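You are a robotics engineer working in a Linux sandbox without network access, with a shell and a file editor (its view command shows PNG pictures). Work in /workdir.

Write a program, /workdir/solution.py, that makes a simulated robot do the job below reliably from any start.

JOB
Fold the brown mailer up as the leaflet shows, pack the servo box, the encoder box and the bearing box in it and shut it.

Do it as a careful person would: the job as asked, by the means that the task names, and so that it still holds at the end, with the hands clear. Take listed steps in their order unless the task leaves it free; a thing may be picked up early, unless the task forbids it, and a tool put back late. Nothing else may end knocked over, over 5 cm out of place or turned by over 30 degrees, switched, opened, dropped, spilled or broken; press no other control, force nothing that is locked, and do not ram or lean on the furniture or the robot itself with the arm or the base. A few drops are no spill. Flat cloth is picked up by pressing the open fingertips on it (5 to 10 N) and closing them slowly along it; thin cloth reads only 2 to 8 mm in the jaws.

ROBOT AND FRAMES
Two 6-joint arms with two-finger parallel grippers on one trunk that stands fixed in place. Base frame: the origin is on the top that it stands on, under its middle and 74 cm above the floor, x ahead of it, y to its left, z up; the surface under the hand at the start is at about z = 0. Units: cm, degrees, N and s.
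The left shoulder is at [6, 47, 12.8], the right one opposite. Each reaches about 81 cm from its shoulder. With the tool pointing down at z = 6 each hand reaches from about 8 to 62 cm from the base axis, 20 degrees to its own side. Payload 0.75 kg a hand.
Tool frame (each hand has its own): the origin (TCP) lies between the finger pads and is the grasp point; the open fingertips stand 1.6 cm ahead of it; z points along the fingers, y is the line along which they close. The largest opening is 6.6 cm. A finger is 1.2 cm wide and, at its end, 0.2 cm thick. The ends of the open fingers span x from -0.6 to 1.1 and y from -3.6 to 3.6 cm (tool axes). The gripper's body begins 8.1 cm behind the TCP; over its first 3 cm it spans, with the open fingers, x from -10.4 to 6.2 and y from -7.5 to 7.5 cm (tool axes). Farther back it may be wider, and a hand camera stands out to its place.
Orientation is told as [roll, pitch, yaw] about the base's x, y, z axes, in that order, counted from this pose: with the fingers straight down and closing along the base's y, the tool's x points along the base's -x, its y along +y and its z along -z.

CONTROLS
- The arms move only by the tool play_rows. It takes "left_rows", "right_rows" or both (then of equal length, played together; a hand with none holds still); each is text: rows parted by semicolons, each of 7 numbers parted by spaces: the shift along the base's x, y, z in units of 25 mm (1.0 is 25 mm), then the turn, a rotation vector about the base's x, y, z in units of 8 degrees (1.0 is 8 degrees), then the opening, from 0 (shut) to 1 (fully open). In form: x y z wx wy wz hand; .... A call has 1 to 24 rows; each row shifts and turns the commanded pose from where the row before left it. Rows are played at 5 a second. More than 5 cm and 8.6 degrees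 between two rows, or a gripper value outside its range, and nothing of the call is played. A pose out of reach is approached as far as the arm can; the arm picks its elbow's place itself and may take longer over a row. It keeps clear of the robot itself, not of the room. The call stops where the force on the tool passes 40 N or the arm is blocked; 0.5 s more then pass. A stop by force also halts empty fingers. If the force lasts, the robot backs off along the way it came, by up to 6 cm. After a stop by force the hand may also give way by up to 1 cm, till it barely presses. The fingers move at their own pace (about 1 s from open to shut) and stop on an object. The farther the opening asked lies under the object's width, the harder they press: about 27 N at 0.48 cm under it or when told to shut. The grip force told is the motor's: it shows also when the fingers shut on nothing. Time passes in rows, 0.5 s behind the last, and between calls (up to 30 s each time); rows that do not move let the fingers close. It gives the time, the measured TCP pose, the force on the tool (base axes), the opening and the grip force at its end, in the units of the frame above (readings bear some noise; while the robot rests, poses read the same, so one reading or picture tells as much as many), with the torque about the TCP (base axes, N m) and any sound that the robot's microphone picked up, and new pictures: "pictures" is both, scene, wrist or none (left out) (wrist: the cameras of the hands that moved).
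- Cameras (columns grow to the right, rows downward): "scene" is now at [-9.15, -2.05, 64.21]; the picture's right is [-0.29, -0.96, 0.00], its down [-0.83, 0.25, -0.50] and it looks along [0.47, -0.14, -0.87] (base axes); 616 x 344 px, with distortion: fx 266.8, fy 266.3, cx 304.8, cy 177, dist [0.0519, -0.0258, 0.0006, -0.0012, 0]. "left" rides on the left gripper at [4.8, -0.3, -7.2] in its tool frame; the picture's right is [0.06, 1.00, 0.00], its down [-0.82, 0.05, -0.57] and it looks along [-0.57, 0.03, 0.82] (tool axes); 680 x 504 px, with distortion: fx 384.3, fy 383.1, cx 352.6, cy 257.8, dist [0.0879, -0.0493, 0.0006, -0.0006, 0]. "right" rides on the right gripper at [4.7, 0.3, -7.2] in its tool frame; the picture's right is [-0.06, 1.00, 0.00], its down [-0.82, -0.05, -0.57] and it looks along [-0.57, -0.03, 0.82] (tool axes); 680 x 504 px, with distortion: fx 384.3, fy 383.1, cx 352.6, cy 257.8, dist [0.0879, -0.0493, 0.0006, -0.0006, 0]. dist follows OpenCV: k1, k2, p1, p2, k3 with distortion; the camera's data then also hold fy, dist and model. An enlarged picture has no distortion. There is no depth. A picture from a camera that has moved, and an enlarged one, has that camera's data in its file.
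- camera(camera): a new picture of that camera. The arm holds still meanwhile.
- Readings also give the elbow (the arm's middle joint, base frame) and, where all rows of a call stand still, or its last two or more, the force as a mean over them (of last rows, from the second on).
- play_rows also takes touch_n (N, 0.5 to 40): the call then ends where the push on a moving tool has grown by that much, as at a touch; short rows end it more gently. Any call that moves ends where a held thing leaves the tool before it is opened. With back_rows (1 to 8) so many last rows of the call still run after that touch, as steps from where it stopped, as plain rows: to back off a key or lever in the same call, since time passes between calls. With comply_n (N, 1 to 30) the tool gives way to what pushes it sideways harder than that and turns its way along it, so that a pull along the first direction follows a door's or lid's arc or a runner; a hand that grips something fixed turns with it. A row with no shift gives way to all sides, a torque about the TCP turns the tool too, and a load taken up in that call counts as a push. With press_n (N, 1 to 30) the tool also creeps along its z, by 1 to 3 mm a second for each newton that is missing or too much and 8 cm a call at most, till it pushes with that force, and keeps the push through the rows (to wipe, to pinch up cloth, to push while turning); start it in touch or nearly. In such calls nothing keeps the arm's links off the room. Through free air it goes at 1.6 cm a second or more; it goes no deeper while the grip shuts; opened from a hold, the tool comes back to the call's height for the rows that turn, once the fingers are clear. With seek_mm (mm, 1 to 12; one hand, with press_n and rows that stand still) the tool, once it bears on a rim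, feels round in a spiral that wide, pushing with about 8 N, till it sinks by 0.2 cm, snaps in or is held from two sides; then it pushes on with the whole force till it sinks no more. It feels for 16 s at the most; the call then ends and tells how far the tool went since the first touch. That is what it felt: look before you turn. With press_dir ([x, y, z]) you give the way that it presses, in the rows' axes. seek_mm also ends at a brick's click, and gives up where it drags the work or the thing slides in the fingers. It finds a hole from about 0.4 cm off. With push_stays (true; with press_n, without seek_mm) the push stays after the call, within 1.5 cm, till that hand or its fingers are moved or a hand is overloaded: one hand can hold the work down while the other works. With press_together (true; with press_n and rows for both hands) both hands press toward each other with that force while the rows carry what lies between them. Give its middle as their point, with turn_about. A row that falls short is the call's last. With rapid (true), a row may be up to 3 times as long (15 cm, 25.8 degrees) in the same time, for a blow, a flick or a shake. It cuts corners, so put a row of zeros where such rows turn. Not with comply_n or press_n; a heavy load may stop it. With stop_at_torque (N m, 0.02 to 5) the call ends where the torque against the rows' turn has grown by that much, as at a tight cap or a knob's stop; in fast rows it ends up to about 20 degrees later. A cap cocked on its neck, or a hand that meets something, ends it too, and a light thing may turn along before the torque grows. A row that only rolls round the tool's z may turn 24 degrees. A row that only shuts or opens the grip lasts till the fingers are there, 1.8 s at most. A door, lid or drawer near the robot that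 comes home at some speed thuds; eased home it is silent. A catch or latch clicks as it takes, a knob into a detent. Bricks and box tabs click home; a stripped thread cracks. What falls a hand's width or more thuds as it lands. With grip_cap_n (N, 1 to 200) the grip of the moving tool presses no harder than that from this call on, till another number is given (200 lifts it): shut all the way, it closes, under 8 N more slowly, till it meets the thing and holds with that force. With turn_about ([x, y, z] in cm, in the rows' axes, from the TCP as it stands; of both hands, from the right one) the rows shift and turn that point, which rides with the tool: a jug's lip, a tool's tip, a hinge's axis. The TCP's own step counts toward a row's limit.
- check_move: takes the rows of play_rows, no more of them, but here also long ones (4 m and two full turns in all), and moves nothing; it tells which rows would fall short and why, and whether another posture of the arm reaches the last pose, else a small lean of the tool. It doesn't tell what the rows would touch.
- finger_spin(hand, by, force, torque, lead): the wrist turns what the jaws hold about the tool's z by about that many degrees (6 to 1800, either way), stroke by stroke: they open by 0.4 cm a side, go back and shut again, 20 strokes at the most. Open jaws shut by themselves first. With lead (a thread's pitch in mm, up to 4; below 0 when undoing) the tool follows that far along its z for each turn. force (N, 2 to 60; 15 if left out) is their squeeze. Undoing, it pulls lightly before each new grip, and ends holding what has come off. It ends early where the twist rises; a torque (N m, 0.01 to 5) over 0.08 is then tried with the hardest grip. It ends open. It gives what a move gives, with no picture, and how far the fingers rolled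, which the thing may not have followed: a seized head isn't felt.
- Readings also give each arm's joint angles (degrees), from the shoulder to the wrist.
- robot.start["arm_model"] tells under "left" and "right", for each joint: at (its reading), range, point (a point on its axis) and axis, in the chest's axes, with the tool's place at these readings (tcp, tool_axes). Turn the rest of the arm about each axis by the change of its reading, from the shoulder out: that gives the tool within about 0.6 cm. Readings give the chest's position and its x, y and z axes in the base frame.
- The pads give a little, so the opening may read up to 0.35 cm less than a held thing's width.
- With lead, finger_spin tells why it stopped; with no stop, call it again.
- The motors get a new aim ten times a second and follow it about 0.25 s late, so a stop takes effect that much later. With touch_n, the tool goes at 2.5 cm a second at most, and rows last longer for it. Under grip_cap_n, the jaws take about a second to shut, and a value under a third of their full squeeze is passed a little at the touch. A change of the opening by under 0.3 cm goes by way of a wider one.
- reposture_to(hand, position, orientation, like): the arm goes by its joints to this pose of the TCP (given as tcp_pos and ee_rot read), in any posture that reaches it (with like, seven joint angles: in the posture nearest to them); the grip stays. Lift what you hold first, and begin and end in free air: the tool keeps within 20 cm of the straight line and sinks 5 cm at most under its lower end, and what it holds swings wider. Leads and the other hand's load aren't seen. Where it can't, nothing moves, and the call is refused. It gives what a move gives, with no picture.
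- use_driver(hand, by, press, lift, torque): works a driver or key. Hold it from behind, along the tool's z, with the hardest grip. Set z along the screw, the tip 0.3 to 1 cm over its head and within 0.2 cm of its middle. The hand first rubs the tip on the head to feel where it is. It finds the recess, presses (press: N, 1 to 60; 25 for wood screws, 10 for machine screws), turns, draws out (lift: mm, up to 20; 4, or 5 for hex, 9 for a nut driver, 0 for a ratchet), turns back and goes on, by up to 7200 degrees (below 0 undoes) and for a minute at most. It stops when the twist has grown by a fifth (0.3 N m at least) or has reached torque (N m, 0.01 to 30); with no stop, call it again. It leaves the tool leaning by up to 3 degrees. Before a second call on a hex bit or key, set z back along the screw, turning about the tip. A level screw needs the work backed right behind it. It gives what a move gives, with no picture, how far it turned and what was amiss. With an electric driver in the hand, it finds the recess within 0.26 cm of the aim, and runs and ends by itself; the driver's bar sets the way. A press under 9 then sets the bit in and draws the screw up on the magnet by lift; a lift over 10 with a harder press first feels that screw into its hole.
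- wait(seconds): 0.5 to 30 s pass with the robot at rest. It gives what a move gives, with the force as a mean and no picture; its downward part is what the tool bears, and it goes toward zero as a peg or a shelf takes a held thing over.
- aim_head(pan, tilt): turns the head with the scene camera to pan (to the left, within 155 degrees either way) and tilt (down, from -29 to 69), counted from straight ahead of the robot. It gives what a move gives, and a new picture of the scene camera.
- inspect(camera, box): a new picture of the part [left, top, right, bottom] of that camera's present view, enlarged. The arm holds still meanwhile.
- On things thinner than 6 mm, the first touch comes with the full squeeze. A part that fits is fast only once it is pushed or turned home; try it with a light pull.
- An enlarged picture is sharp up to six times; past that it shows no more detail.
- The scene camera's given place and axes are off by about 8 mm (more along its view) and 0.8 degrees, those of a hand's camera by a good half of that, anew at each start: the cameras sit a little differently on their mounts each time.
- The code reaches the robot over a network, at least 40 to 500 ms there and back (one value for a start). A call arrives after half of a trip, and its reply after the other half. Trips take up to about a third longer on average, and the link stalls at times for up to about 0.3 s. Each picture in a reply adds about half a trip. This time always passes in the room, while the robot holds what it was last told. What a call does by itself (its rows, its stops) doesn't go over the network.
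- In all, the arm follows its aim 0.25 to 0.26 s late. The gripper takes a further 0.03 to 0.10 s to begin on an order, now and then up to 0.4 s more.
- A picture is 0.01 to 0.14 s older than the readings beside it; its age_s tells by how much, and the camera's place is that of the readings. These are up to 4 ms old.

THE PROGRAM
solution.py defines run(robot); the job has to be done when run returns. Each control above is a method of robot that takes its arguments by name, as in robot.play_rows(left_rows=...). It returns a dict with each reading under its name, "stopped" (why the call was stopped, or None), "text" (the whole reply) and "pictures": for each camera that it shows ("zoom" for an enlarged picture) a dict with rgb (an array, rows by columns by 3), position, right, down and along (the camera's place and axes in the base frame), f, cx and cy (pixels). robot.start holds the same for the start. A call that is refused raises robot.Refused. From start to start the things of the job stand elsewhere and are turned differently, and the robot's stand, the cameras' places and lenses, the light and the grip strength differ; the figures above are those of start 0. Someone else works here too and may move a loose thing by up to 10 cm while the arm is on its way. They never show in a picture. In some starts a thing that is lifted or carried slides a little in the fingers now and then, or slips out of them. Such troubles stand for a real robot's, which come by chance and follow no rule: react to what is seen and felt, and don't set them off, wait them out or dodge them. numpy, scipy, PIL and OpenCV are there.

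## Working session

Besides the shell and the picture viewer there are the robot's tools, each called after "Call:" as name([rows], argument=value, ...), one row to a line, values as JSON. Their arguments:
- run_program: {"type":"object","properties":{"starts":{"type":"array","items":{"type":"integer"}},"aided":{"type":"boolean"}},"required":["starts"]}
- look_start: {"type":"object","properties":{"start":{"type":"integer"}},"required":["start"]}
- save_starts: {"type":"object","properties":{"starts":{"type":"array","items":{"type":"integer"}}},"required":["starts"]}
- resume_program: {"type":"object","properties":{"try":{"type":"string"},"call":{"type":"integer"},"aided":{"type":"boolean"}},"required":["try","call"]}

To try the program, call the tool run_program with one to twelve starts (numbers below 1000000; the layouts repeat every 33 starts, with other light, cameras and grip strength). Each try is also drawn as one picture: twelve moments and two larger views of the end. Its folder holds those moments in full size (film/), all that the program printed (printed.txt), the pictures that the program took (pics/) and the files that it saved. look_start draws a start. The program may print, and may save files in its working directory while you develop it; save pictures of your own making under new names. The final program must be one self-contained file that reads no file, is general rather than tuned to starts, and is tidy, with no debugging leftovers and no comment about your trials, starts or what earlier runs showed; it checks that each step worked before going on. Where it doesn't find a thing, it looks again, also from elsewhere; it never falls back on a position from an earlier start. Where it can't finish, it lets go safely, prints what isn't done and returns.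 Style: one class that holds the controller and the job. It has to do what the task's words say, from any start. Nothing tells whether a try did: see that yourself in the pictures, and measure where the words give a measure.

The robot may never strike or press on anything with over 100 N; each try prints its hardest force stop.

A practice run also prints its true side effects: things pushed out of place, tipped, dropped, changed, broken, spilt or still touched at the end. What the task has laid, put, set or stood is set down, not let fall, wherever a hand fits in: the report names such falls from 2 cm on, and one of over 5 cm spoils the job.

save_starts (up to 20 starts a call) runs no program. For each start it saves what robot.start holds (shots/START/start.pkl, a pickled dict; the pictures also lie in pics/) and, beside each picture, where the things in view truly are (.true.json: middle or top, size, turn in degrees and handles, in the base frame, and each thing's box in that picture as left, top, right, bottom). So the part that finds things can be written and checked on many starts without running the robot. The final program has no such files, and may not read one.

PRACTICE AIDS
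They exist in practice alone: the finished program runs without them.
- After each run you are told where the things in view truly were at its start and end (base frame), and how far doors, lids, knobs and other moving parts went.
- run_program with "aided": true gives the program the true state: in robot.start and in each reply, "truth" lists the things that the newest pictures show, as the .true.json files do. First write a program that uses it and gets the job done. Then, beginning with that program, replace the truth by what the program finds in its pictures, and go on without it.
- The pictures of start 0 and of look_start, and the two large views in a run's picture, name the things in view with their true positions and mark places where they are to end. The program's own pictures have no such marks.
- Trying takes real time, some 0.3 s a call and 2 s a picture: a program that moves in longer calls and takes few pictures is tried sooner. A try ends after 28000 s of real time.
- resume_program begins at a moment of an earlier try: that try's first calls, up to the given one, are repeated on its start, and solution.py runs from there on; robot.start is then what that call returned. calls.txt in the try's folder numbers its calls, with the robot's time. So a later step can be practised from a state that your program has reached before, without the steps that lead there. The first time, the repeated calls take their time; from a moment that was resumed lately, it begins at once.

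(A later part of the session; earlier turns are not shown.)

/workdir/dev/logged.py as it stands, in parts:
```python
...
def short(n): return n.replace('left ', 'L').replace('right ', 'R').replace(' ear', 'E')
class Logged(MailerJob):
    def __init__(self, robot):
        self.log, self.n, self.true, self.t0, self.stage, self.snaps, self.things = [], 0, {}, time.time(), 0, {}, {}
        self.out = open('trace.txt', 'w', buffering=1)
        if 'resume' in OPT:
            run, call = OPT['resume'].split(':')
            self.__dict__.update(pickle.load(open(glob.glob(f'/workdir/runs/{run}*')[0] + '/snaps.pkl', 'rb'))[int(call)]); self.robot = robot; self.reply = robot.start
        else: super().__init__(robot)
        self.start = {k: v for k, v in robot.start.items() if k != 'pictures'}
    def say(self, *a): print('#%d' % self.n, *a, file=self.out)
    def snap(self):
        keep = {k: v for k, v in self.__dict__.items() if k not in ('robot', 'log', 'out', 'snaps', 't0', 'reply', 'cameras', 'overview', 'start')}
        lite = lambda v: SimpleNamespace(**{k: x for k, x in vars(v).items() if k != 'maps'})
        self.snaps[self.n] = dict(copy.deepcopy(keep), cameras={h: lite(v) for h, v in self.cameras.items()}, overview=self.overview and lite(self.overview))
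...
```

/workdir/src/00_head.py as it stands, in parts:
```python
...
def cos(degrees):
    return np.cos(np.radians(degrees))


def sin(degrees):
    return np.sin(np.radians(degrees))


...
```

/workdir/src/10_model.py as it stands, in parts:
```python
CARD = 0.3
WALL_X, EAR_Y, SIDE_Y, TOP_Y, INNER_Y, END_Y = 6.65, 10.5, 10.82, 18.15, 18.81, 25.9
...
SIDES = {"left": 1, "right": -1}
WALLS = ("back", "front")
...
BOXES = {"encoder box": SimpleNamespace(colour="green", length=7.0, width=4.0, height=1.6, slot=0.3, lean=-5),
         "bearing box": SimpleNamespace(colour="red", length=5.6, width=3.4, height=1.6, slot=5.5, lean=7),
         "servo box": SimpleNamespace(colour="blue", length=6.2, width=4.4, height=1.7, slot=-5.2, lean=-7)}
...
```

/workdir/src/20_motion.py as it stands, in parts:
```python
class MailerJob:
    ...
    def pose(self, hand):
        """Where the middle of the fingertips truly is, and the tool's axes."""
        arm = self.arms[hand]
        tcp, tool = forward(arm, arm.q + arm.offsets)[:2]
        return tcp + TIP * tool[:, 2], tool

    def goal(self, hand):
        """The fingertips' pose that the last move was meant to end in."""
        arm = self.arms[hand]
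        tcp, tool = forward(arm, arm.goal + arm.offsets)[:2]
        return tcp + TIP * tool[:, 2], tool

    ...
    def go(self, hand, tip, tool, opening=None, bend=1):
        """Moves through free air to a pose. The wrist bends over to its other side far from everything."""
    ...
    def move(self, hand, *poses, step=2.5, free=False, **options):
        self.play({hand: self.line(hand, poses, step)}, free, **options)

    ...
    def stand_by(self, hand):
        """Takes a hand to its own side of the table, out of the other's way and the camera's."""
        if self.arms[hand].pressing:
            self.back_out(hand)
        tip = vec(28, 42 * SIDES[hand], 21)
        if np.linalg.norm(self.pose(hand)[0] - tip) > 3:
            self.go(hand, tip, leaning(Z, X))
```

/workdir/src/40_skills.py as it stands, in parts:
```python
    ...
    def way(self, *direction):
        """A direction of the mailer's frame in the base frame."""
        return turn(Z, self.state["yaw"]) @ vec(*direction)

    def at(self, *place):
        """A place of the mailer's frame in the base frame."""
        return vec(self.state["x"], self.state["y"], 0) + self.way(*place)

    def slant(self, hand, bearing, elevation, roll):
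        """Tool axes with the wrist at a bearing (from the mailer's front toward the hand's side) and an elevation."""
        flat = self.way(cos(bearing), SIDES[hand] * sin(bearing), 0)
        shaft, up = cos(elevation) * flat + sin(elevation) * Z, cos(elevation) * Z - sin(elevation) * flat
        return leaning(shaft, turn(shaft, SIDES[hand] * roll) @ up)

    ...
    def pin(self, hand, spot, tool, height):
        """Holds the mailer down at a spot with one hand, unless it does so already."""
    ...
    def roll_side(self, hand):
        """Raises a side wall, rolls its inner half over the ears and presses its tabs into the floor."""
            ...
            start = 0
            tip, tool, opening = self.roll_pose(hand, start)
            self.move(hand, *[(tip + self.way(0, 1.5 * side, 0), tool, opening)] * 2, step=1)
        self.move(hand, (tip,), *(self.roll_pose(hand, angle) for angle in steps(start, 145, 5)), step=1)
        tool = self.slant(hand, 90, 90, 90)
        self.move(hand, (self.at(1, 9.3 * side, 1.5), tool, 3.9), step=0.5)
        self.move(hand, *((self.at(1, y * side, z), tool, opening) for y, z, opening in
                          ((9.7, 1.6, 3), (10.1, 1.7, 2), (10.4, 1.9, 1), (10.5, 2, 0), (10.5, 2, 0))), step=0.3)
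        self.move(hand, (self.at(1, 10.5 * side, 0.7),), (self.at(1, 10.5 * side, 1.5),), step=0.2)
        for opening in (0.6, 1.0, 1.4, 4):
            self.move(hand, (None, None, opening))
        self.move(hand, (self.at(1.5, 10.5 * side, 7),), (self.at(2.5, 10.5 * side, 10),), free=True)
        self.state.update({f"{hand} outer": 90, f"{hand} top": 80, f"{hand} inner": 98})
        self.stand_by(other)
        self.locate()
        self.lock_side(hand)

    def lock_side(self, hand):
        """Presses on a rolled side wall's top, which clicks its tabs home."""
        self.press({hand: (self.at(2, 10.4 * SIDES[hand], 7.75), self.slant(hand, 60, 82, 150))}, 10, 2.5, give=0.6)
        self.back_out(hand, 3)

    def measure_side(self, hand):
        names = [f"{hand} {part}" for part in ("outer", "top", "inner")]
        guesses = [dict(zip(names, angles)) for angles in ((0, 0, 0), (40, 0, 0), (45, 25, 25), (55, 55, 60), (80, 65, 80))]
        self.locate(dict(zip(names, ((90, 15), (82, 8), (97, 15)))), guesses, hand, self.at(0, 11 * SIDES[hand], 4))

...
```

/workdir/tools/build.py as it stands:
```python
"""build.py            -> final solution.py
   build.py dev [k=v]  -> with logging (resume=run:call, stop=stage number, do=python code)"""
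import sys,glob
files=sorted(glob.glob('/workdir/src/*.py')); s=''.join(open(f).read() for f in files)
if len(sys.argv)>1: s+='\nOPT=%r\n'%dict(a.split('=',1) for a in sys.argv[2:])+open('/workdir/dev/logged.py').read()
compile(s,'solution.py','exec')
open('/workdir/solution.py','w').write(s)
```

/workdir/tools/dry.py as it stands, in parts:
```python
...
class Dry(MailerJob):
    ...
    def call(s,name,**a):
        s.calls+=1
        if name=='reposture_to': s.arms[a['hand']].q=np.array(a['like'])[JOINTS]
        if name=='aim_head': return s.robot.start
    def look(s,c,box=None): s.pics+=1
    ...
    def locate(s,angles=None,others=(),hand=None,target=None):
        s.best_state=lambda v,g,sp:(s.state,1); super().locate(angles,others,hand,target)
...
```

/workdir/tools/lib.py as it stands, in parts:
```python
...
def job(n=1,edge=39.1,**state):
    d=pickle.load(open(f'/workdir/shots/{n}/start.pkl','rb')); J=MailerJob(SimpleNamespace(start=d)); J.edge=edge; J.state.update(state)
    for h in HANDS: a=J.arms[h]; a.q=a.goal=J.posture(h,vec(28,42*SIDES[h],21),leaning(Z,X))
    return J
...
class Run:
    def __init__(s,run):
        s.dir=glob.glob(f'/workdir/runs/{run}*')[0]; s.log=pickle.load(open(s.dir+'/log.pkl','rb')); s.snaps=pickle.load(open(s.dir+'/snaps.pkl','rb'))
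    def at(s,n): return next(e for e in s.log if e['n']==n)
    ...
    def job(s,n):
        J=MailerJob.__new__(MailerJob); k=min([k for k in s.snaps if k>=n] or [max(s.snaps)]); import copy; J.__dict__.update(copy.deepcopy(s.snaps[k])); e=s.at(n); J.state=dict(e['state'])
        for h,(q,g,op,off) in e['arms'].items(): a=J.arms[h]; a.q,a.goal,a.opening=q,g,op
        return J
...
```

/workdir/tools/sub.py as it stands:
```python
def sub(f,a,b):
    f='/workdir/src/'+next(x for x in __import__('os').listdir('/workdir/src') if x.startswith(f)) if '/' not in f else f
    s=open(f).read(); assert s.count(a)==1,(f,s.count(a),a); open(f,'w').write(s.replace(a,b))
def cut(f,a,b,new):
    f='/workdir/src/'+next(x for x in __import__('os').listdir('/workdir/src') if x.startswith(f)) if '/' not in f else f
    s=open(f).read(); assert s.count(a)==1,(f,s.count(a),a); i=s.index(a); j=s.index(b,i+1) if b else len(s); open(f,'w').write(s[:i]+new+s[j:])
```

```bash
cd /workdir && python3 tools/cl.py 059_start1/ 397 417; echo; python3 tools/cl.py 059_start19 392 416;  echo; python3 tools/cl.py 059_start15 400 415; echo; python3 tools/cl.py 059_start15 444 465
```

```text
392 roll_side/raise_sid  r[8.8 -26.3 -2.6] miss[0.0 -0.0 0.0] F[6 0 4] op0.0  
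393 roll_side/raise_sid  r[5.6 -24.0 0.3] miss[-0.1 0.1 0.3] F[18 2 -9] op0.0 Router=6 Rtop=3 Rinner=3  
394 roll_side/raise_sid  r[1.5 -12.9 10.2] miss[0.1 -0.1 -0.1] F[-12 -7 6] op0.0 Router=76 Rtop=5 Rinner=4  
395 roll_side/raise_sid  r[1.3 -12.4 12.4] miss[-0.1 -0.1 -0.2] F[1 -3 -10] op0.0 Router=80  
396 roll_side/raise_sid  r[1.5 -8.4 6.1] miss[0.1 -0.1 0.2] F[-12 -13 -0] op5.1 Router=90 RfrontE=90 Rtop=91 Rinner=10  
397 roll_side/raise_sid  r[1.6 -9.1 4.8] miss[0.2 -0.1 0.7] F[3 3 10] op3.5 Rtop=100 Rinner=36  
398 roll_side/raise_sid  r[1.3 -9.0 1.9] miss[-0.1 0.1 0.4] F[2 1 11] op3.8 Rinner=53  
399 roll_side/raise_sid  r[1.4 -10.4 2.1] miss[0.1 -0.1 0.1] F[12 14 -6] op0.8 Rtop=70 RbackE=90 Rinner=110  
400 roll_side/raise_sid  r[1.4 -10.4 2.1] miss[0.1 -0.1 0.6] F[-3 -6 -10] op0.8  
401 roll_side/raise_sid  r[1.4 -10.4 2.1] miss[0.1 -0.1 0.6] F[-8 -13 9] op0.8  
402 roll_side/raise_sid  r[1.2 -10.4 1.5] miss[-0.1 -0.1 -0.0] F[-13 -17 0] op1.1 Rtop=76 Rinner=103  
403 roll_side/raise_sid  r[1.2 -10.3 1.5] miss[-0.1 -0.1 -0.0] F[-10 -12 0] op1.4  
404 roll_side/raise_sid  r[1.2 -10.3 1.4] miss[-0.1 0.0 -0.1] F[-11 -12 0] op4.0  
405 roll_side/raise_sid  r[2.7 -10.4 10.0] miss[-0.1 -0.1 0.0] F[-12 -12 -6] op4.0  
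406 back_out/stand_by 1 l[1.1 4.5 0.3] miss[0.5 -0.8 -0.7] F[-5 6 9] op0.0  
407 back_out/stand_by  l[0.9 4.9 0.3] miss[-0.5 0.9 -1.5] F[-1 3 -6] op0.0 x=34.1 y=0.8  
408 back_out/stand_by  l[1.3 6.3 8.6] miss[-0.7 0.6 -2.1] F[-1 1 -9] op0.0  
409 go/stand_by  l[-5.0 41.2 20.6] miss[-0.3 -0.1 -0.4] F[12 -4 5] op0.0  
410 look/look_at inspect  
411 go/press  r[2.2 -10.2 10.5] miss[-0.0 0.1 0.2] F[16 16 2] op0.0  
412 press/lock_side  r[2.2 -10.3 9.4] miss[0.0 -0.1 0.0] F[3 2 6] op0.0  
413 press/lock_side  r[2.2 -10.2 8.3] miss[-0.0 0.0 -0.1] F[3 2 7] op0.0  
414 press/lock_side 6 r[1.9 -10.4 7.6] miss[-0.1 0.1 -0.8] F[16 16 3] op0.0  
415 press/lock_side 8.0 r[1.9 -10.5 7.6] miss[0.0 0.1 -0.8] F[14 13 7] op0.0 Rtop=80 Rinner=99  click, click
416 press/lock_side 10 r[2.0 -10.4 7.6] miss[0.2 0.3 -0.8] F[9 10 19] op0.0  

400 roll_side/raise_sid  r[2.0 -10.6 2.0] miss[0.2 -0.2 0.5] F[3 -2 -10] op0.9  
401 roll_side/raise_sid  r[2.0 -10.6 2.0] miss[0.2 -0.2 0.5] F[-5 -9 7] op0.9  
402 roll_side/raise_sid  r[1.6 -10.5 1.5] miss[-0.2 -0.1 -0.0] F[-11 -12 2] op1.1 Rtop=78 Rinner=101  
403 roll_side/raise_sid  r[1.7 -10.5 1.6] miss[-0.1 -0.1 0.1] F[-12 -14 0] op1.4  
404 roll_side/raise_sid  r[1.7 -10.4 1.6] miss[-0.1 -0.0 0.1] F[-5 -5 2] op4.0  
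405 roll_side/raise_sid  r[3.2 -10.4 10.1] miss[-0.1 -0.1 0.1] F[-13 -12 -5] op4.0  
406 back_out/stand_by 1 l[1.6 4.5 0.3] miss[0.5 -0.6 -0.7] F[-5 7 10] op0.0  
407 back_out/stand_by  l[1.6 4.8 0.3] miss[-0.3 0.7 -1.5] F[1 -2 -5] op0.0 x=34.0 y=0.5  
408 back_out/stand_by  l[1.9 6.7 8.3] miss[-0.5 1.0 -2.3] F[-2 0 -8] op0.0  
409 go/stand_by  l[-4.4 41.6 20.7] miss[0.2 -0.1 -0.3] F[11 -4 4] op0.0  
410 look/look_at inspect  
411 go/press  r[2.8 -10.3 10.7] miss[-0.0 0.0 0.3] F[17 17 2] op0.0  
412 press/lock_side  r[2.9 -10.4 9.2] miss[0.1 -0.0 -0.1] F[3 3 6] op0.0  
413 press/lock_side  r[2.7 -10.3 8.3] miss[-0.1 0.1 -0.1] F[4 3 6] op0.0  
414 press/lock_side 6 r[2.7 -10.7 7.7] miss[0.1 -0.0 -0.7] F[16 15 2] op0.0  
415 press/lock_side 8.0 r[2.7 -10.6 7.7] miss[0.2 0.1 -0.7] F[14 12 8] op0.0 Rtop=81 Rinner=99  click, click

444 roll_side/raise_sid  l[1.9 12.5 12.5] miss[-0.2 0.1 -0.1] F[-3 1 -10] op0.0  
445 roll_side/raise_sid  l[2.0 8.5 6.0] miss[0.1 0.1 0.1] F[-11 13 -0] op5.3 Louter=90 Ltop=92 Linner=9 LbackE=90  
446 roll_side/raise_sid  l[2.2 9.3 4.6] miss[0.2 0.2 0.5] F[3 -2 2] op3.9 Ltop=99 Linner=35 STOP 
447 roll_side/raise_sid  l[2.1 9.3 4.2] miss[0.1 0.2 0.1] F[-12 18 4] op3.5 Linner=42  
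448 roll_side/raise_sid  l[1.9 9.1 1.4] miss[-0.1 -0.1 -0.1] F[3 -2 9] op3.9 Linner=54  
449 roll_side/raise_sid  l[1.9 10.7 1.7] miss[0.1 0.2 -0.3] F[14 -17 -6] op0.8 Ltop=70 Linner=110  
450 roll_side/raise_sid  l[1.9 10.7 1.6] miss[0.2 0.2 0.1] F[-6 10 -12] op0.8 Ltop=80 Linner=101  click, click
451 roll_side/raise_sid  l[1.9 10.7 1.6] miss[0.2 0.2 0.1] F[4 -1 0] op0.8  
452 roll_side/raise_sid  l[1.7 10.6 1.4] miss[-0.0 0.2 -0.1] F[4 -1 8] op1.0  
453 roll_side/raise_sid  l[1.6 10.4 1.4] miss[-0.1 -0.0 -0.1] F[-2 3 -7] op1.4  
454 roll_side/raise_sid  l[1.9 10.6 1.4] miss[0.1 0.2 -0.1] F[10 -10 -3] op4.0  
455 roll_side/raise_sid  l[3.1 10.7 9.4] miss[-0.1 0.3 -0.6] F[-13 14 -4] op4.0  
456 back_out/stand_by 1 r[1.6 -4.4 0.3] miss[-0.4 -0.5 0.0] F[-3 -5 5] op0.0 x=34.3 y=-0.3  
457 back_out/stand_by  r[1.5 -4.8 0.6] miss[-0.4 -0.6 -1.3] F[-1 -3 -8] op0.0  
458 back_out/stand_by  r[1.9 -6.2 9.4] miss[-0.4 -0.2 -1.2] F[-2 -1 -9] op0.0  
459 go/stand_by  r[-4.0 -41.8 20.7] miss[-0.1 0.0 -0.3] F[11 5 5] op0.0  
460 look/look_at inspect  
461 go/press  l[2.7 10.1 10.6] miss[0.0 -0.3 0.3] F[17 -17 2] op0.0  
462 press/lock_side  l[2.8 10.3 9.3] miss[0.1 -0.1 -0.1] F[2 -3 6] op0.0  
463 press/lock_side  l[2.6 10.2 8.5] miss[-0.1 -0.2 0.0] F[4 -2 6] op0.0  
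464 press/lock_side 6 l[2.4 10.4 7.6] miss[-0.1 -0.2 -0.8] F[16 -16 2] op0.0  
465 press/lock_side 8.0 l[2.4 10.5 7.6] miss[0.0 -0.3 -0.8] F[13 -13 8] op0.0  Traceback (most recent call last):
  File "/workdir/tools/cl.py", line 4, in <module>
    R=Run(sys.argv[1]); J=R.job(int(sys.argv[2])); last={}
  File "<string>", line 45, in __init__
FileNotFoundError: [Errno 2] No such file or directory: '/workdir/runs/059_start1/film/log.pkl'
```

```bash
cd /workdir && sed -i "s|s.dir=glob.glob(f'/workdir/runs/{run}\*')\[0\]|s.dir=sorted(glob.glob(f'/workdir/runs/{run}*'))[0]|" tools/lib.py && sed -i "s|glob.glob(f'/workdir/runs/{run}\*')\[0\]|sorted(glob.glob(f'/workdir/runs/{run}*'))[0]|" dev/logged.py && python3 tools/cl.py 059_start1 398 417;  python3 tools/cl.py 059_start1 437 440; echo;  python3 tools/cl.py 059_start1 85 95;  python3 tools/cl.py 059_start1 126 131
```

```text
398 go/roll_side  r[8.9 -26.9 8.0] miss[-0.1 -0.0 0.0] F[1 0 2] op0.0  
399 roll_side/raise_sid  r[8.2 -26.4 -2.7] miss[-0.1 -0.0 -0.1] F[3 -1 4] op0.0  
400 roll_side/raise_sid  r[5.2 -24.0 0.2] miss[0.1 0.0 0.2] F[16 -1 -9] op0.0 Rinner=3 Rtop=3 Router=6  
401 roll_side/raise_sid  r[1.5 -12.8 10.3] miss[0.2 -0.0 0.1] F[-10 -6 4] op0.0 Rinner=4 Rtop=5 Router=78  
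402 roll_side/raise_sid  r[1.3 -12.4 12.6] miss[0.0 -0.0 -0.0] F[1 -2 -10] op0.0 Router=82  
403 roll_side/raise_sid  r[1.6 -8.4 6.2] miss[0.3 -0.2 0.3] F[-9 -12 1] op5.1 RfrontE=92 Rinner=10 Rtop=90 Router=90 RbackE=91  
404 roll_side/raise_sid  r[1.6 -9.1 4.9] miss[0.3 -0.2 0.8] F[-0 -1 12] op3.6 Rinner=33 Rtop=99  
405 roll_side/raise_sid  r[1.3 -8.9 1.9] miss[0.1 0.1 0.4] F[2 1 9] op3.9 Rinner=52  
406 roll_side/raise_sid  r[1.4 -10.5 1.9] miss[0.3 -0.3 -0.1] F[10 9 -8] op0.8 RfrontE=90 Rinner=110 Rtop=70 RbackE=90  
407 roll_side/raise_sid  r[1.4 -10.5 2.0] miss[0.3 -0.3 0.5] F[-1 -7 -10] op0.8  
408 roll_side/raise_sid  r[1.4 -10.4 1.9] miss[0.2 -0.2 0.4] F[0 -4 12] op0.9  
409 roll_side/raise_sid  r[1.0 -10.4 1.7] miss[-0.0 -0.1 0.2] F[-10 -13 5] op1.1 Rtop=69  
410 roll_side/raise_sid  r[1.1 -10.3 1.6] miss[0.0 0.0 0.1] F[-13 -17 2] op1.5 Rinner=104 Rtop=71  
411 roll_side/raise_sid  r[0.9 -10.2 1.3] miss[-0.1 0.0 -0.2] F[1 2 4] op4.0  
412 roll_side/raise_sid  r[2.5 -10.1 10.5] miss[-0.0 0.1 0.5] F[-10 -11 -4] op4.0  
413 back_out/stand_by 1 l[0.9 4.6 0.2] miss[0.6 -0.7 -0.8] F[-3 6 9] op0.0  
414 back_out/stand_by  l[0.6 5.3 0.4] miss[-0.4 0.7 -1.3] F[2 -2 -6] op0.0 Rinner=62 Rtop=52 Router=51  
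415 back_out/stand_by  l[1.1 6.7 8.7] miss[-0.5 0.5 -1.9] F[-2 1 -8] op0.0  
416 go/stand_by  l[-4.8 41.7 20.8] miss[0.1 -0.1 -0.2] F[12 -4 5] op0.0  
417 look/look_at inspect  
437 go/roll_side  r[1.0 -17.4 8.0] miss[-0.1 -0.0 -0.3] F[13 5 -3] op6.1  
438 roll_side/raise_sid  r[1.0 -9.0 7.5] miss[0.3 0.0 3.4] F[-4 -4 1] op3.6 RfrontE=98 Rinner=61 Rtop=53 Router=90 RbackE=98 STOP 
439 back_out/let_go  r[0.6 -9.1 16.3] miss[-0.2 0.1 -0.1] F[1 0 -7] op3.5  
440 back_out/let_go 1 l[1.0 4.5 0.3] miss[0.0 -0.0 0.0] F[-7 7 7] op0.0  

85 go/press  l[-1.7 12.6 5.6] miss[0.0 0.1 0.2] F[-5 13 -1] op0.0  
86 press/drag  l[-1.7 12.4 2.0] miss[-0.1 -0.0 0.1] F[2 -3 6] op0.0  
87 press/drag  l[-1.6 12.5 1.0] miss[0.1 0.0 0.0] F[0 -4 7] op0.0  
88 go/press  r[-1.6 -8.4 5.5] miss[-0.2 0.1 0.1] F[0 1 6] op0.0  
89 press/drag  r[-1.3 -8.6 1.9] miss[0.1 -0.1 0.0] F[0 2 6] op0.0  
90 press/drag  r[-1.4 -8.6 0.9] miss[-0.0 -0.1 -0.1] F[1 1 6] op0.0  
91 press/drag 6 l[-1.4 12.5 0.6] miss[0.1 -0.2 -0.4] F[4 -10 1] op0.0 r[-1.6 -8.5 0.4] miss[-0.0 0.2 -0.5] F[4 9 5] op0.0  
92 press/drag 7.0 l[-1.5 12.0 0.5] miss[0.1 -0.6 -0.5] F[-0 1 4] op0.0 r[-1.5 -8.4 0.4] miss[0.2 0.5 -0.5] F[-3 -3 11] op0.0  
93 press/drag 8 l[-1.4 11.9 0.4] miss[0.2 -0.7 -0.6] F[-1 0 22] op0.0 r[-1.5 -8.4 0.4] miss[0.2 0.5 -0.5] F[2 -2 21] op0.0  
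94 drag/lift_back 8 l[-1.4 11.7 0.4] miss[-8.4 6.8 -0.5] F[3 -9 3] op0.0 r[-1.5 -8.4 0.4] miss[-8.3 8.3 -0.5] F[-0 -1 3] op0.0 STOP 
95 back_out/let_go 1 l[-1.4 11.7 0.4] miss[0.0 -0.0 -0.0] F[1 -6 10] op0.1  
126 press/drag 6 l[-1.5 12.4 0.6] miss[0.0 -0.3 -0.4] F[1 -10 3] op0.0 r[-1.4 -8.5 0.6] miss[0.1 0.2 -0.4] F[3 7 1] op0.0  
127 press/drag 7.0 l[-1.3 12.2 0.6] miss[0.3 -0.6 -0.4] F[2 -3 7] op0.0 r[-1.4 -8.2 0.4] miss[0.1 0.5 -0.5] F[2 2 8] op0.0  
128 press/drag 8 l[-1.3 12.0 0.4] miss[0.3 -0.8 -0.6] F[0 -2 22] op0.1 r[-1.5 -8.2 0.4] miss[0.1 0.6 -0.5] F[-3 -6 12] op0.0  
129 drag/lift_back 8 l[-1.0 11.7 0.5] miss[0.1 -0.2 -0.5] F[-9 18 13] op0.0 r[-1.1 -8.9 0.4] miss[-0.1 0.8 -0.6] F[-1 6 13] op0.0 x=28.1 y=-11.1  
130 drag/lift_back 8 l[-0.9 11.5 0.5] miss[0.3 -0.4 -0.5] F[-10 15 12] op0.0 r[-0.6 -9.1 0.3] miss[0.2 0.6 -0.7] F[-12 -4 12] op0.0 x=33.7 y=-16.2 yaw=-1  
131 look/look_at inspect  
```

```bash
cd /workdir && sed 's/ real=.*//' runs/059_start11/trace.txt | cut -c1-150| sed -n '8,30p'; cat > /tmp/b.py <<'E'
exec(open('/workdir/tools/lib.py').read())
np.set_printoptions(precision=1)
for run in ('059_start11','059_start15','059_start19'):
  R=Run(run); J=R.job(60); k=0
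  for e in R.log:
    if ('draw_out' in e['who'] or 0<k<2) and e['n']<125:
        k=1 if 'draw_out' in e['who'] else k+1
        h='left' if 'left_rows' in e['args'] else 'right'; a=J.arms[h]; a.q,a.goal=e['arms'][h][:2]
        b=[(t['centre'],t['yaw']) for t in e['truth'] if t['name'] in BOXES and np.linalg.norm(t['centre'][:2]-J.pose(h)[0][:2])<12]
        print(e['n'],e['who'][0],e['args'].get('press_n',''),J.pose(h)[0],J.goal(h)[0],e[h+'_force'],a.q.round(),b,'STOP' if e['stopped'] else '')
E
python3 /tmp/b.py
```

```text
#92 clear the boxes away t=235
#99 STOP ['draw_out', 'pick'] in row 18 (left hand): the force on the tool passed its limit at 40 N (the re
#99 TROUBLE stopped in row 18 (left hand): the force on the tool passed its limit at 40 N (the readings are from ['move_one', 'pick', 'draw_out', 'mov
#105    measure x=17.4 y=0.3 yaw=-32  
#105 clear the boxes away t=259
#119 SHORT ['go', 'press'] left  row 3 (row 3: the arm would meet the robot's body; short by 0.5 cm and
#121 SHORT ['press', 'draw_out'] left  row 2 (row 2: the arm would meet the robot's body; short by 0.4 cm and
#122 SHORT ['press', 'draw_out'] left  row 1 (row 1: the arm would meet the robot's body; short by 0.2 cm and
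#132 SHORT ['go', 'press'] left  row 3 (row 3: the arm would meet the robot's body; short by 0.6 cm and
#135 SHORT ['press', 'draw_out'] left  row 1 (row 1: the arm would meet the robot's body; short by 0.3 cm and
#145 SHORT ['go', 'press'] left  row 3 (row 3: the arm would meet the robot's body; short by 0.9 cm and
#147 SHORT ['press', 'draw_out'] left  row 1 (row 1: the arm would meet the robot's body; short by 0.6 cm and
#148 SHORT ['press', 'draw_out'] left  row 1 (row 1: the arm would meet the robot's body; short by 0.0 cm and
#150 SHORT ['press', 'draw_out'] left  row 1 (row 1: the arm would meet the robot's body; short by 0.0 cm and
#158 SHORT ['pick', 'move_one'] left  row 2 (row 2: the arm would meet the robot's body; short by 1.3 cm and
#158 TROUBLE the left hand falls short of its way ['move_one', 'pick', 'move', 'play']
#162    measure x=17.4 y=0.3 yaw=-32  
#162 clear the boxes away t=348
#163 SHORT ['go', 'press'] left  row 11 (row 11: the arm would meet the robot's body; short by 0.3 cm a
#164 SHORT ['press', 'draw_out'] left  row 1 (row 1: the arm would meet the robot's body; short by 0.4 cm and
#164 TROUBLE the left hand falls short of its way ['move_one', 'pick', 'draw_out', 'press', 'move']
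#168    measure x=17.5 y=0.3 yaw=-32  
#168 clear the boxes away t=359
94 press  [11.8 33.8  3.4] [12.1 33.6  3.3] [0.2, 0.1, 7.3] [ 65. -17. 147.  -1.  68. 111.] [([11.0, 34.3, 0.8], -148.0)] 
95 press  [12.2 33.6  2.4] [12.1 33.6  2.4] [-1.2, -1.9, 8.5] [ 65. -15. 147.  -2.  65. 110.] [([11.0, 34.3, 0.8], -148.0)] 
96 press 6 [12.1 33.4  2.2] [12.1 33.6  2.4] [2.7, -4.7, 3.3] [ 65. -14. 147.  -1.  64. 111.] [([11.0, 34.3, 0.8], -148.0)] 
97 press 6.0 [12.4 33.4  2.1] [12.1 33.6  2.4] [0.2, 2.2, 7.6] [ 65. -14. 147.  -2.  63. 110.] [([11.0, 34.3, 0.8], -148.0)] 
98 press 6 [12.3 32.9  1.6] [12.1 33.6  2.4] [1.6, 0.9, 11.1] [ 65. -14. 148.  -1.  61. 110.] [([11.0, 34.3, 0.8], -148.0)] 
99 draw_out 6 [17.  30.7  0.1] [18.  29.9  2.4] [1.2, -0.4, -0.3] [ 58.  -0. 138.  -4.  62. 103.] [([11.0, 35.4, 0.8], -145.0)] STOP
100 back_out 1 [17.  30.7  0.1] [17.  30.7  0.1] [3.8, -1.0, 9.5] [ 58.  -0. 138.  -4.  62. 103.] [([11.0, 35.4, 0.8], -145.0)] 
107 press  [12.1 34.8  3.3] [12.  34.7  3.3] [1.1, 0.5, 7.3] [ 63. -18. 148.  -2.  68. 109.] [([11.0, 35.4, 0.8], -145.0)] 
108 press  [11.9 34.8  2.4] [12.  34.7  2.4] [2.0, 0.5, 8.1] [ 64. -17. 149.  -2.  65. 109.] [([11.0, 35.4, 0.8], -145.0)] 
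109 press 6 [12.2 34.5  2.1] [12.  34.7  2.4] [-3.1, 4.3, 3.6] [ 63. -16. 149.  -2.  64. 109.] [([11.0, 35.4, 0.8], -145.0)] 
110 press 6.0 [12.3 34.3  1.9] [12.  34.7  2.4] [4.7, -5.2, 1.8] [ 63. -16. 149.  -2.  63. 109.] [([11.0, 35.4, 0.8], -145.0)] 
111 press 6 [12.4 34.1  1.6] [12.  34.7  2.4] [-2.1, -0.5, 15.2] [ 63. -16. 149.  -2.  62. 109.] [([11.0, 35.3, 0.9], -145.0)] 
112 draw_out 6 [17.5 31.6  0.1] [18.  31.   2.4] [-18.9, 16.7, 19.3] [ 56.  -2. 140.  -5.  60. 102.] [([11.0, 36.4, 0.8], -143.0)] 
113 back_out 1 [18.1 31.1  0.1] [18.  31.   2.4] [-3.4, 2.6, 0.9] [ 55.  -2. 139.  -4.  59. 102.] [([11.0, 36.4, 0.8], -143.0)] 
114 back_out  [18.2 30.9  1.6] [18.1 31.1  1.6] [0.1, 0.1, -11.6] [ 55.  -4. 138.  -4.  62. 102.] [([11.0, 36.4, 0.8], -143.0)] 
115 back_out  [18.4 30.   5.4] [18.5 30.2  5.5] [0.9, -0.2, -9.7] [ 55.  -8. 133.  -4.  72. 102.] [([11.0, 36.4, 0.8], -143.0)] 
116 go  [15.7 30.3  9.6] [15.6 30.3  9.5] [6.3, -8.6, 2.2] [ 60. -27. 139.  -2.  71.  97.] [([11.0, 36.4, 0.8], -143.0)] 
120 press  [12.2 35.3  3.5] [12.  35.6  3.3] [0.9, 0.3, 7.8] [ 62. -20. 149.  -2.  68. 107.] [([11.0, 36.4, 0.8], -143.0)] 
121 press  [12.1 35.4  3.1] [12.  35.6  2.4] [1.8, -0.2, 8.2] [ 62. -20. 150.  -2.  67. 108.] [([11.0, 36.4, 0.8], -143.0)] 
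122 press 6 [12.1 35.4  3.1] [12.  35.6  2.4] [-0.7, 1.8, 7.3] [ 62. -20. 150.  -2.  67. 108.] [([11.0, 36.4, 0.8], -143.0)] 
123 press 6.0 [12.2 35.3  2.7] [12.  35.6  2.4] [-0.8, 0.0, 7.0] [ 62. -19. 150.  -2.  66. 108.] [([11.0, 36.4, 0.8], -143.0)] 
124 press 6 [12.2 35.4  2.2] [12.  35.6  2.4] [2.5, 0.4, 8.6] [ 62. -18. 150.  -2.  64. 108.] [([11.0, 36.4, 0.8], -143.0)] 
68 press  [  6.2 -30.6   3.2] [  6.3 -30.5   3.3] [1.4, 2.2, 7.4] [ 88. -13. 143.   2.  66.  91.] [([5.5, -31.3, 0.9], -37.0)] 
69 press  [  6.2 -30.6   2.3] [  6.3 -30.5   2.4] [-1.0, 2.4, 7.7] [ 88. -12. 144.   2.  64.  91.] [([5.5, -31.3, 0.9], -37.0)] 
70 press 6 [  6.2 -30.6   2. ] [  6.3 -30.5   2.4] [0.8, -9.7, 3.2] [ 88. -10. 144.   3.  64.  91.] [([5.5, -31.3, 0.9], -37.0)] 
71 press 6.0 [  6.2 -30.3   1.9] [  6.3 -30.5   2.4] [-0.7, 1.9, -0.4] [ 88. -10. 144.   3.  63.  91.] [([5.5, -31.3, 0.9], -37.0)] 
72 press 6 [  6.3 -29.9   1.7] [  6.3 -30.5   2.4] [1.8, 1.7, 6.8] [ 88. -10. 144.   2.  62.  91.] [([5.5, -31.3, 0.9], -37.0)] 
73 draw_out 6 [ 11.  -25.8   1.6] [ 11.3 -25.6   2.4] [-6.9, -14.2, 11.8] [ 78.  -1. 134.  -0.  64.  83.] [([10.2, -27.3, 0.8], -37.0)] 
74 back_out 1 [ 11.2 -25.6   1.7] [ 11.3 -25.6   2.4] [-2.6, 2.9, 9.0] [ 78.  -1. 134.  -1.  63.  82.] [([10.4, -27.1, 0.8], -37.0)] 
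75 back_out  [ 11.2 -25.5   3. ] [ 11.2 -25.6   3.2] [-0.2, -0.8, -10.4] [ 78.  -3. 133.  -1.  66.  82.] [([10.4, -27.1, 0.9], -37.0)] 
76 back_out  [ 11.2 -24.5   6.8] [ 11.2 -24.6   7. ] [1.6, -1.2, -10.1] [ 79.  -6. 127.  -0.  75.  82.] [([10.4, -27.1, 0.9], -37.0)] 
77 go  [  9.4 -24.7   9.6] [  9.3 -24.9   9.5] [3.3, 12.7, 2.3] [ 80. -21. 134.   2.  68. 122.] [([10.4, -27.1, 0.9], -37.0)] 
71 press  [ 22.2 -46.4   3.4] [ 22.1 -46.3   3.3] [1.7, 1.7, 6.9] [  2. -14. 143.  -1.  67. -86.] [([20.9, -46.4, 0.9], -125.0)] 
72 press  [ 22.1 -46.3   2.3] [ 22.1 -46.3   2.4] [1.8, -0.3, 8.2] [  3. -12. 144.  -1.  64. -85.] [([20.9, -46.4, 0.9], -125.0)] 
73 press 6 [ 22.  -46.3   2. ] [ 22.1 -46.3   2.4] [11.1, 1.1, -0.6] [  2. -12. 145.  -0.  64. -86.] [([20.9, -46.4, 0.9], -125.0)] 
74 press 6.0 [ 22.3 -46.3   2. ] [ 22.1 -46.3   2.4] [-5.3, -1.6, 1.9] [  3. -12. 145.  -1.  63. -85.] [([20.9, -46.4, 0.9], -125.0)] 
75 press 6 [ 22.8 -46.2   1.7] [ 22.1 -46.3   2.4] [-0.2, 1.1, 12.7] [  3. -11. 145.  -1.  61. -86.] [([20.9, -46.4, 0.8], -125.0)] 
76 draw_out 6 [ 28.9 -46.2   1.6] [ 29.1 -46.1   2.4] [-18.4, -0.5, 15.1] [  2.   1. 131.  -1.  64. -86.] [([27.1, -46.4, 0.8], -125.0)] 
77 back_out 1 [ 29.1 -46.2   1.6] [ 29.1 -46.1   2.4] [-2.5, -1.7, 8.7] [  2.   1. 131.  -1.  64. -86.] [([27.2, -46.3, 0.8], -125.0)] 
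78 back_out  [ 29.4 -46.1   2.9] [ 29.1 -46.2   3.1] [-0.7, 0.3, -10.7] [  2.  -1. 130.  -0.  66. -86.] [([27.3, -46.3, 0.9], -125.0)] 
79 back_out  [ 30.1 -46.1   7.1] [ 30.1 -46.1   7. ] [0.0, 0.1, -9.5] [  2.  -4. 124.  -0.  76. -86.] [([27.3, -46.3, 0.9], -125.0)] 
80 go  [ 26.9 -48.2   9.6] [ 26.9 -48.2   9.6] [12.4, 0.7, 3.2] [ -3. -24. 136.  -0.  69. -57.] [([27.3, -46.3, 0.9], -125.0)] 
```

```bash
cd /workdir && python3 - <<'E'
exec(open('/workdir/tools/sub.py').read())
cut('40','''        self.move(hand, (self.at(1, 10.5 * side, 0.7),), (self.at(1, 10.5 * side, 1.5),), step=0.2)
''','''        self.move(hand, (self.at(1.5, 10.5 * side, 7),)''','''        self.rub_down(hand)
''')
sub('40','''    def lock_side(self, hand):''','''    def rub_down(self, hand):
        """Strokes down a pinched side wall with a light grip, which draws the tabs into their slots, and lets go."""
        clicks, side = self.clicks, SIDES[hand]
        for grip in (4, 7, 10):
            if self.clicks < clicks + 2:
                self.move(hand, *[(self.at(1, 10.5 * side, 2.4),)] * 3, step=0.5, grip_cap_n=4)
                self.move(hand, *[(None,)] * 2, (self.at(1, 10.5 * side, 0.1),), (None,), step=0.2, grip_cap_n=grip)
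        self.move(hand, (self.at(1, 10.5 * side, 0.8), None, 1.3), grip_cap_n=200)
        self.move(hand, (None, None, 4))

    def lock_side(self, hand):''')
sub('40','''        self.stand_by(other)
        self.locate()
        self.lock_side(hand)
''','''        self.stand_by(other)
''')
E
cat > /tmp/x.py <<'E'
d.roll_side('right'); d.measure_side('right')
E
python3 tools/build.py dev resume=059_start1:397 do=/tmp/x.py
```

```text
(no output)
```

Call:
resume_program(try="059_start1", call=397, aided=true)

```text
start 1: the program ran to its end; ended at 914 s after 21 calls; force stops 2, the hardest at 40 N; side effects: none; picture: runs/060_start1/film.png
truly, at the start (base frame, cm): brown mailer middle [19.6, -4.1, 0.2], turned 90.0 degrees; servo box middle [28.1, -50.8, 0.9], turned 49.0 degrees; brown mailer inside top [19.2, -4.2, 0.3], turned 90.0 degrees; encoder box middle [31.8, 18.3, 0.8], turned 112.0 degrees; bearing box middle [1.8, 20.1, 0.8], turned 39.0 degrees; brown mailer right front ear middle [29.6, 9.4, 0.2], turned to -0.0 degrees (shut 90.0, open 0.0); brown mailer right outer wall middle [19.4, 10.4, 0.2], turned to -0.0 degrees (shut 90.0, open 0.0); brown mailer front wall middle [29.8, -4.1, 0.2], turned to 0.0 degrees (shut 90.0, open 0.0); brown mailer right wall top middle [19.4, 14.3, 0.2], turned to 0.0 degrees (shut 90.0, open 0.0); brown mailer left front ear middle [29.8, -17.6, 0.2], turned to -0.0 degrees (shut 90.0, open 0.0); brown mailer right inner wall middle [19.4, 18.3, 0.2], turned to 0.0 degrees (shut 90.0, open 0.0); brown mailer left inner wall middle [19.7, -26.6, 0.2], turned to 0.0 degrees (shut 90.0, open 0.0); brown mailer left wall top middle [19.7, -22.6, 0.2], turned to 0.0 degrees (shut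 90.0, open 0.0); brown mailer left outer wall middle [19.7, -18.6, 0.2], turned to 0.0 degrees (shut 90.0, open 0.0); brown mailer right back ear middle [9.3, 9.3, 0.2], turned to 0.0 degrees (shut 90.0, open 0.0); brown mailer back wall middle [9.2, -4.2, 0.2], turned to -0.0 degrees (shut 90.0, open 0.0)
truly, at the end (base frame, cm): brown mailer middle [34.0, 0.7, 0.2], turned 92.0 degrees; servo box middle [28.1, -50.8, 0.9], turned 49.0 degrees; brown mailer inside top [33.6, 0.7, 0.3], turned 92.0 degrees; encoder box middle [28.5, 51.9, 0.8], turned -180.0 degrees; bearing box middle [28.0, 42.5, 0.8], turned 0.0 degrees; brown mailer left wall top middle [34.4, -9.8, 7.5], turned to 83.5 degrees (shut 90.0, open 0.0); brown mailer left lid wing middle [28.0, -11.9, 14.0], turned to 0.4 degrees (shut 90.0, open 0.0); brown mailer left outer wall middle [34.4, -10.1, 3.8], turned to 89.7 degrees (shut 90.0, open 0.0); brown mailer left inner wall middle [34.4, -9.4, 3.9], turned to 95.9 degrees (shut 90.0, open 0.0); brown mailer front wall middle [40.8, 0.9, 3.8], turned to 89.1 degrees (shut 90.0, open 0.0); brown mailer lid middle [27.6, 0.6, 13.9], turned to 0.2 degrees (shut 90.0, open 0.0); brown mailer tuck flap middle [27.8, 0.6, 23.7], turned to -0.0 degrees (shut 90.0, open 0.0); brown mailer back wall middle [27.5, 0.5, 3.8], turned to 90.8 degrees (shut 90.0, open 0.0); brown mailer right inner wall middle [33.4, 23.1, 0.2], turned to 0.6 degrees (shut 90.0, open 0.0); brown mailer right lid wing middle [27.2, 13.0, 14.0], turned to 0.1 degrees (shut 90.0, open 0.0); brown mailer right wall top middle [33.5, 19.2, 0.2], turned to 0.6 degrees (shut 90.0, open 0.0)
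truly, parts that move: brown mailer right front ear turns from 90 (shut) to 0 (open) degrees: -0 at the start, -69.2 to 148.7 on the way, 88.6 at the end; brown mailer right outer wall turns from 90 (shut) to 0 (open) degrees: -0 at the start, -1 to 0.9 on the way, 0 at the end; brown mailer front wall turns from 90 (shut) to 0 (open) degrees: 0 at the start, -1.9 to 159.7 on the way, 89.1 at the end; brown mailer right wall top turns from 90 (shut) to 0 (open) degrees: 0 at the start, 0 to 1.4 on the way, 0.6 at the end; brown mailer left front ear turns from 90 (shut) to 0 (open) degrees: -0 at the start, -69.2 to 150.4 on the way, 89.6 at the end; brown mailer right inner wall turns from 90 (shut) to 0 (open) degrees: 0 at the start, 0 to 1 on the way, 0.6 at the end; brown mailer left inner wall turns from 90 (shut) to 0 (open) degrees: 0 at the start, -0.1 to 109.8 on the way, 95.9 at the end; brown mailer left wall top turns from 90 (shut) to 0 (open) degrees: 0 at the start, -0.1 to 99.4 on the way, 83.5 at the end
```

```bash
cd /workdir; ls runs | tail -1; cat runs/060*/trace.txt | cut -c1-200; python3 tools/cl.py 060 404 425
```

```text
060_start1
#408 HEARD click, click
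#418    measure_s x=34.1 y=0.8 yaw=2 Router=89 Rtop=83 Rinner=105(+9)  
#418 END x=34 y=1 yaw=2 tilt=0 LfrontE=89 Louter=0 front=89 Ltop=1 RfrontE=90 Linner=1 Rinner=96 Rtop=84 Router=90 LbackE=90 back=91 RbackE=90 Lwing=0 lid=0 Rwing=0 tuck=-0 real=79
404 roll_side/<module>  r[1.6 -9.2 4.9] miss[0.4 -0.2 0.8] F[0 -0 11] op3.6  
405 roll_side/<module>  r[1.4 -9.0 1.9] miss[0.1 0.1 0.4] F[2 2 9] op3.9 Rinner=52  
406 roll_side/<module>  r[1.4 -10.6 2.0] miss[0.3 -0.3 0.0] F[6 6 -9] op0.8 Rinner=110 Rtop=70  
407 rub_down/roll_side  r[1.4 -10.5 2.2] miss[0.1 -0.3 -0.2] F[1 -4 -15] op0.9  
408 rub_down/roll_side  r[1.5 -10.5 0.5] miss[0.2 -0.3 0.4] F[1 -2 10] op0.9 Rinner=96 Rtop=84  click, click
409 rub_down/roll_side  r[1.3 -10.3 0.7] miss[-0.0 -0.1 -0.1] F[1 -3 -6] op1.4  
410 rub_down/roll_side  r[1.4 -9.9 1.2] miss[0.1 0.3 0.4] F[5 4 -6] op4.0  
411 roll_side/<module>  r[2.7 -10.3 10.4] miss[-0.0 -0.1 0.4] F[-10 -10 -4] op4.0  
412 back_out/stand_by 1 l[1.0 4.6 0.2] miss[0.5 -0.6 -0.8] F[-6 7 10] op0.0  
413 back_out/stand_by  l[0.9 5.2 0.3] miss[-0.4 0.9 -1.4] F[-5 5 -7] op0.0 x=34.0 y=0.7  
414 back_out/stand_by  l[1.7 6.2 8.8] miss[-0.2 0.3 -1.8] F[-1 2 -9] op0.0  
415 go/stand_by  l[-4.5 41.6 20.9] miss[0.0 0.1 -0.1] F[13 -4 5] op0.0  
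416 go/peer  r[5.2 -22.6 15.0] miss[-0.1 -0.0 0.1] F[14 2 -3] op6.6  
417 look/peer camera  
418 look/look_at inspect  
```

```bash
cd /workdir
cat > /tmp/x.py <<'E'
hand='right'; side=-1
d.rub_down=lambda h:d.move(h,(None,None,4))
d.roll_side('right'); d.measure_side('right')
del d.rub_down
def T(s): d.look('scene'); d.say(s,{short(k):round(v) for k,v in d.true.items() if k.startswith('right') and 'wing' not in k or k in WALLS})
T('sprung')
d.pin('left', (1, -4.2 * side), d.slant('left', 60, 80, 150), 12)
d.snap()
def outer(a,r=4.5):
    y,z=SIDE_Y+r*cos(a)+.4*sin(a),CARD/2+r*sin(a)-.4*cos(a)
    return d.at(1,side*y,z),d.slant(hand,90,20,90),0
tip,tool,_=outer(45)
d.go(hand,tip+d.way(0,side*7,2),tool,0)
for a in (50,60,70,80,88):
    d.move(hand,outer(a),step=.5); T(a)
d.call('wait',seconds=3); T('wait')
d.look(hand)
for a in (75,60,45):
    d.move(hand,outer(a),step=.5); T(a)
E
python3 tools/build.py dev resume=059_start1:397 do=/tmp/x.py
```

```text
(no output)
```

Call:
resume_program(try="059_start1", call=397, aided=true)

```text
start 1: the program crashed; ended at 940 s after 46 calls; force stops 0; side effects: spares is still touched; picture: runs/061_start1/film.png
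truly, at the start (base frame, cm): brown mailer middle [19.6, -4.1, 0.2], turned 90.0 degrees; servo box middle [28.1, -50.8, 0.9], turned 49.0 degrees; brown mailer inside top [19.2, -4.2, 0.3], turned 90.0 degrees; encoder box middle [31.8, 18.3, 0.8], turned 112.0 degrees; bearing box middle [1.8, 20.1, 0.8], turned 39.0 degrees; brown mailer right front ear middle [29.6, 9.4, 0.2], turned to -0.0 degrees (shut 90.0, open 0.0); brown mailer right outer wall middle [19.4, 10.4, 0.2], turned to -0.0 degrees (shut 90.0, open 0.0); brown mailer front wall middle [29.8, -4.1, 0.2], turned to 0.0 degrees (shut 90.0, open 0.0); brown mailer right wall top middle [19.4, 14.3, 0.2], turned to 0.0 degrees (shut 90.0, open 0.0); brown mailer left front ear middle [29.8, -17.6, 0.2], turned to -0.0 degrees (shut 90.0, open 0.0); brown mailer right inner wall middle [19.4, 18.3, 0.2], turned to 0.0 degrees (shut 90.0, open 0.0); brown mailer left inner wall middle [19.7, -26.6, 0.2], turned to 0.0 degrees (shut 90.0, open 0.0); brown mailer left wall top middle [19.7, -22.6, 0.2], turned to 0.0 degrees (shut 90.0, open 0.0); brown mailer left outer wall middle [19.7, -18.6, 0.2], turned to 0.0 degrees (shut 90.0, open 0.0); brown mailer right back ear middle [9.3, 9.3, 0.2], turned to 0.0 degrees (shut 90.0, open 0.0); brown mailer back wall middle [9.2, -4.2, 0.2], turned to -0.0 degrees (shut 90.0, open 0.0)
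truly, at the end (base frame, cm): brown mailer middle [34.2, 0.6, 0.2], turned 92.0 degrees; servo box middle [28.1, -50.8, 0.9], turned 49.0 degrees; brown mailer inside top [33.8, 0.6, 0.3], turned 92.0 degrees; encoder box middle [28.5, 51.9, 0.8], turned -180.0 degrees; bearing box middle [28.0, 42.5, 0.8], turned 0.0 degrees; brown mailer left outer wall middle [34.6, -10.2, 3.8], turned to 89.7 degrees (shut 90.0, open 0.0); brown mailer left wall top middle [34.6, -9.9, 7.5], turned to 80.3 degrees (shut 90.0, open 0.0); brown mailer right back ear middle [30.2, 11.0, 3.6], turned to 90.3 degrees (shut 90.0, open 0.0); brown mailer front wall middle [40.9, 0.9, 3.8], turned to 89.1 degrees (shut 90.0, open 0.0); brown mailer back wall middle [27.6, 0.4, 3.8], turned to 90.8 degrees (shut 90.0, open 0.0); brown mailer right outer wall middle [33.6, 15.1, 0.2], turned to 0.0 degrees (shut 90.0, open 0.0); brown mailer left lid wing middle [28.3, -12.1, 14.0], turned to 0.4 degrees (shut 90.0, open 0.0); brown mailer right wall top middle [33.5, 19.1, 0.2], turned to 0.6 degrees (shut 90.0, open 0.0); brown mailer lid middle [27.8, 0.4, 13.9], turned to 0.2 degrees (shut 90.0, open 0.0); brown mailer right lid wing middle [27.3, 12.8, 14.0], turned to 0.1 degrees (shut 90.0, open 0.0); brown mailer right inner wall middle [33.3, 23.0, 0.2], turned to 0.6 degrees (shut 90.0, open 0.0)
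truly, parts that move: brown mailer right front ear turns from 90 (shut) to 0 (open) degrees: -0 at the start, -0 to 88.6 on the way, 88.6 at the end; brown mailer right outer wall turns from 90 (shut) to 0 (open) degrees: -0 at the start, -0 to -0 on the way, 0 at the end; brown mailer front wall turns from 90 (shut) to 0 (open) degrees: 0 at the start, 0 to 89.1 on the way, 89.1 at the end; brown mailer right wall top turns from 90 (shut) to 0 (open) degrees: 0 at the start, 0 to 0.6 on the way, 0.6 at the end; brown mailer left front ear turns from 90 (shut) to 0 (open) degrees: -0 at the start, -0 to -0 on the way, -0 at the end; brown mailer right inner wall turns from 90 (shut) to 0 (open) degrees: 0 at the start, 0 to 0.6 on the way, 0.6 at the end; brown mailer left inner wall turns from 90 (shut) to 0 (open) degrees: 0 at the start, -0.1 to 110.1 on the way, 99.1 at the end; brown mailer left wall top turns from 90 (shut) to 0 (open) degrees: 0 at the start, 0 to 99.4 on the way, 80.3 at the end
Traceback (most recent call last):
  File "solution.py", line 1676, in run
    pickle.dump(d.snaps, open('snaps.pkl', 'wb')); pickle.dump(d.log, open('log.pkl', 'wb'))
    ~~~~~~~~~~~^^^^^^^^^^^^^^^^^^^^^^^^^^^^^^^^^^
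_pickle.PicklingError: Can't pickle <function <lambda> at 0x7f5ebb41ca40>: import of module '<run_path>' failed
```

```bash
cd /workdir; cat runs/061*/trace.txt | cut -c1-200
```

```text
#409 HEARD click, click
#415    measure_s x=34.1 y=0.8 yaw=3 Router=89 Rtop=83(+3) Rinner=105(+6)  
#416 sprung {'front': 89, 'RfrontE': 90, 'Rinner': 99, 'Rtop': 80, 'Router': 90, 'back': 91, 'RbackE': 89}
#423    pin x=34.1 y=0.9 yaw=3  
#426 50 {'front': 89, 'RfrontE': 90, 'Rinner': 99, 'Rtop': 80, 'Router': 90, 'back': 91, 'RbackE': 89}
#428 60 {'front': 89, 'RfrontE': 90, 'Rinner': 99, 'Rtop': 80, 'Router': 90, 'back': 91, 'RbackE': 89}
#430 70 {'front': 89, 'RfrontE': 90, 'Rinner': 99, 'Rtop': 80, 'Router': 90, 'back': 91, 'RbackE': 89}
#432 80 {'front': 89, 'RfrontE': 90, 'Rinner': 99, 'Rtop': 80, 'Router': 90, 'back': 91, 'RbackE': 89}
#434 88 {'front': 89, 'RfrontE': 90, 'Rinner': 99, 'Rtop': 80, 'Router': 90, 'back': 91, 'RbackE': 89}
#436 wait {'front': 89, 'RfrontE': 90, 'Rinner': 99, 'Rtop': 80, 'Router': 90, 'back': 91, 'RbackE': 89}
#439 75 {'front': 89, 'RfrontE': 90, 'Rinner': 99, 'Rtop': 80, 'Router': 90, 'back': 91, 'RbackE': 89}
#441 60 {'front': 89, 'RfrontE': 90, 'Rinner': 99, 'Rtop': 80, 'Router': 90, 'back': 91, 'RbackE': 89}
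#443 45 {'front': 89, 'RfrontE': 90, 'Rinner': 99, 'Rtop': 80, 'Router': 90, 'back': 91, 'RbackE': 89}
#443 END x=34 y=1 yaw=2 tilt=0 LfrontE=89 Louter=0 front=89 Ltop=1 RfrontE=90 Linner=1 Rinner=99 Rtop=80 Router=90 LbackE=90 back=91 RbackE=89 Lwing=0 lid=0 Rwing=0 tuck=-0 real=126
```

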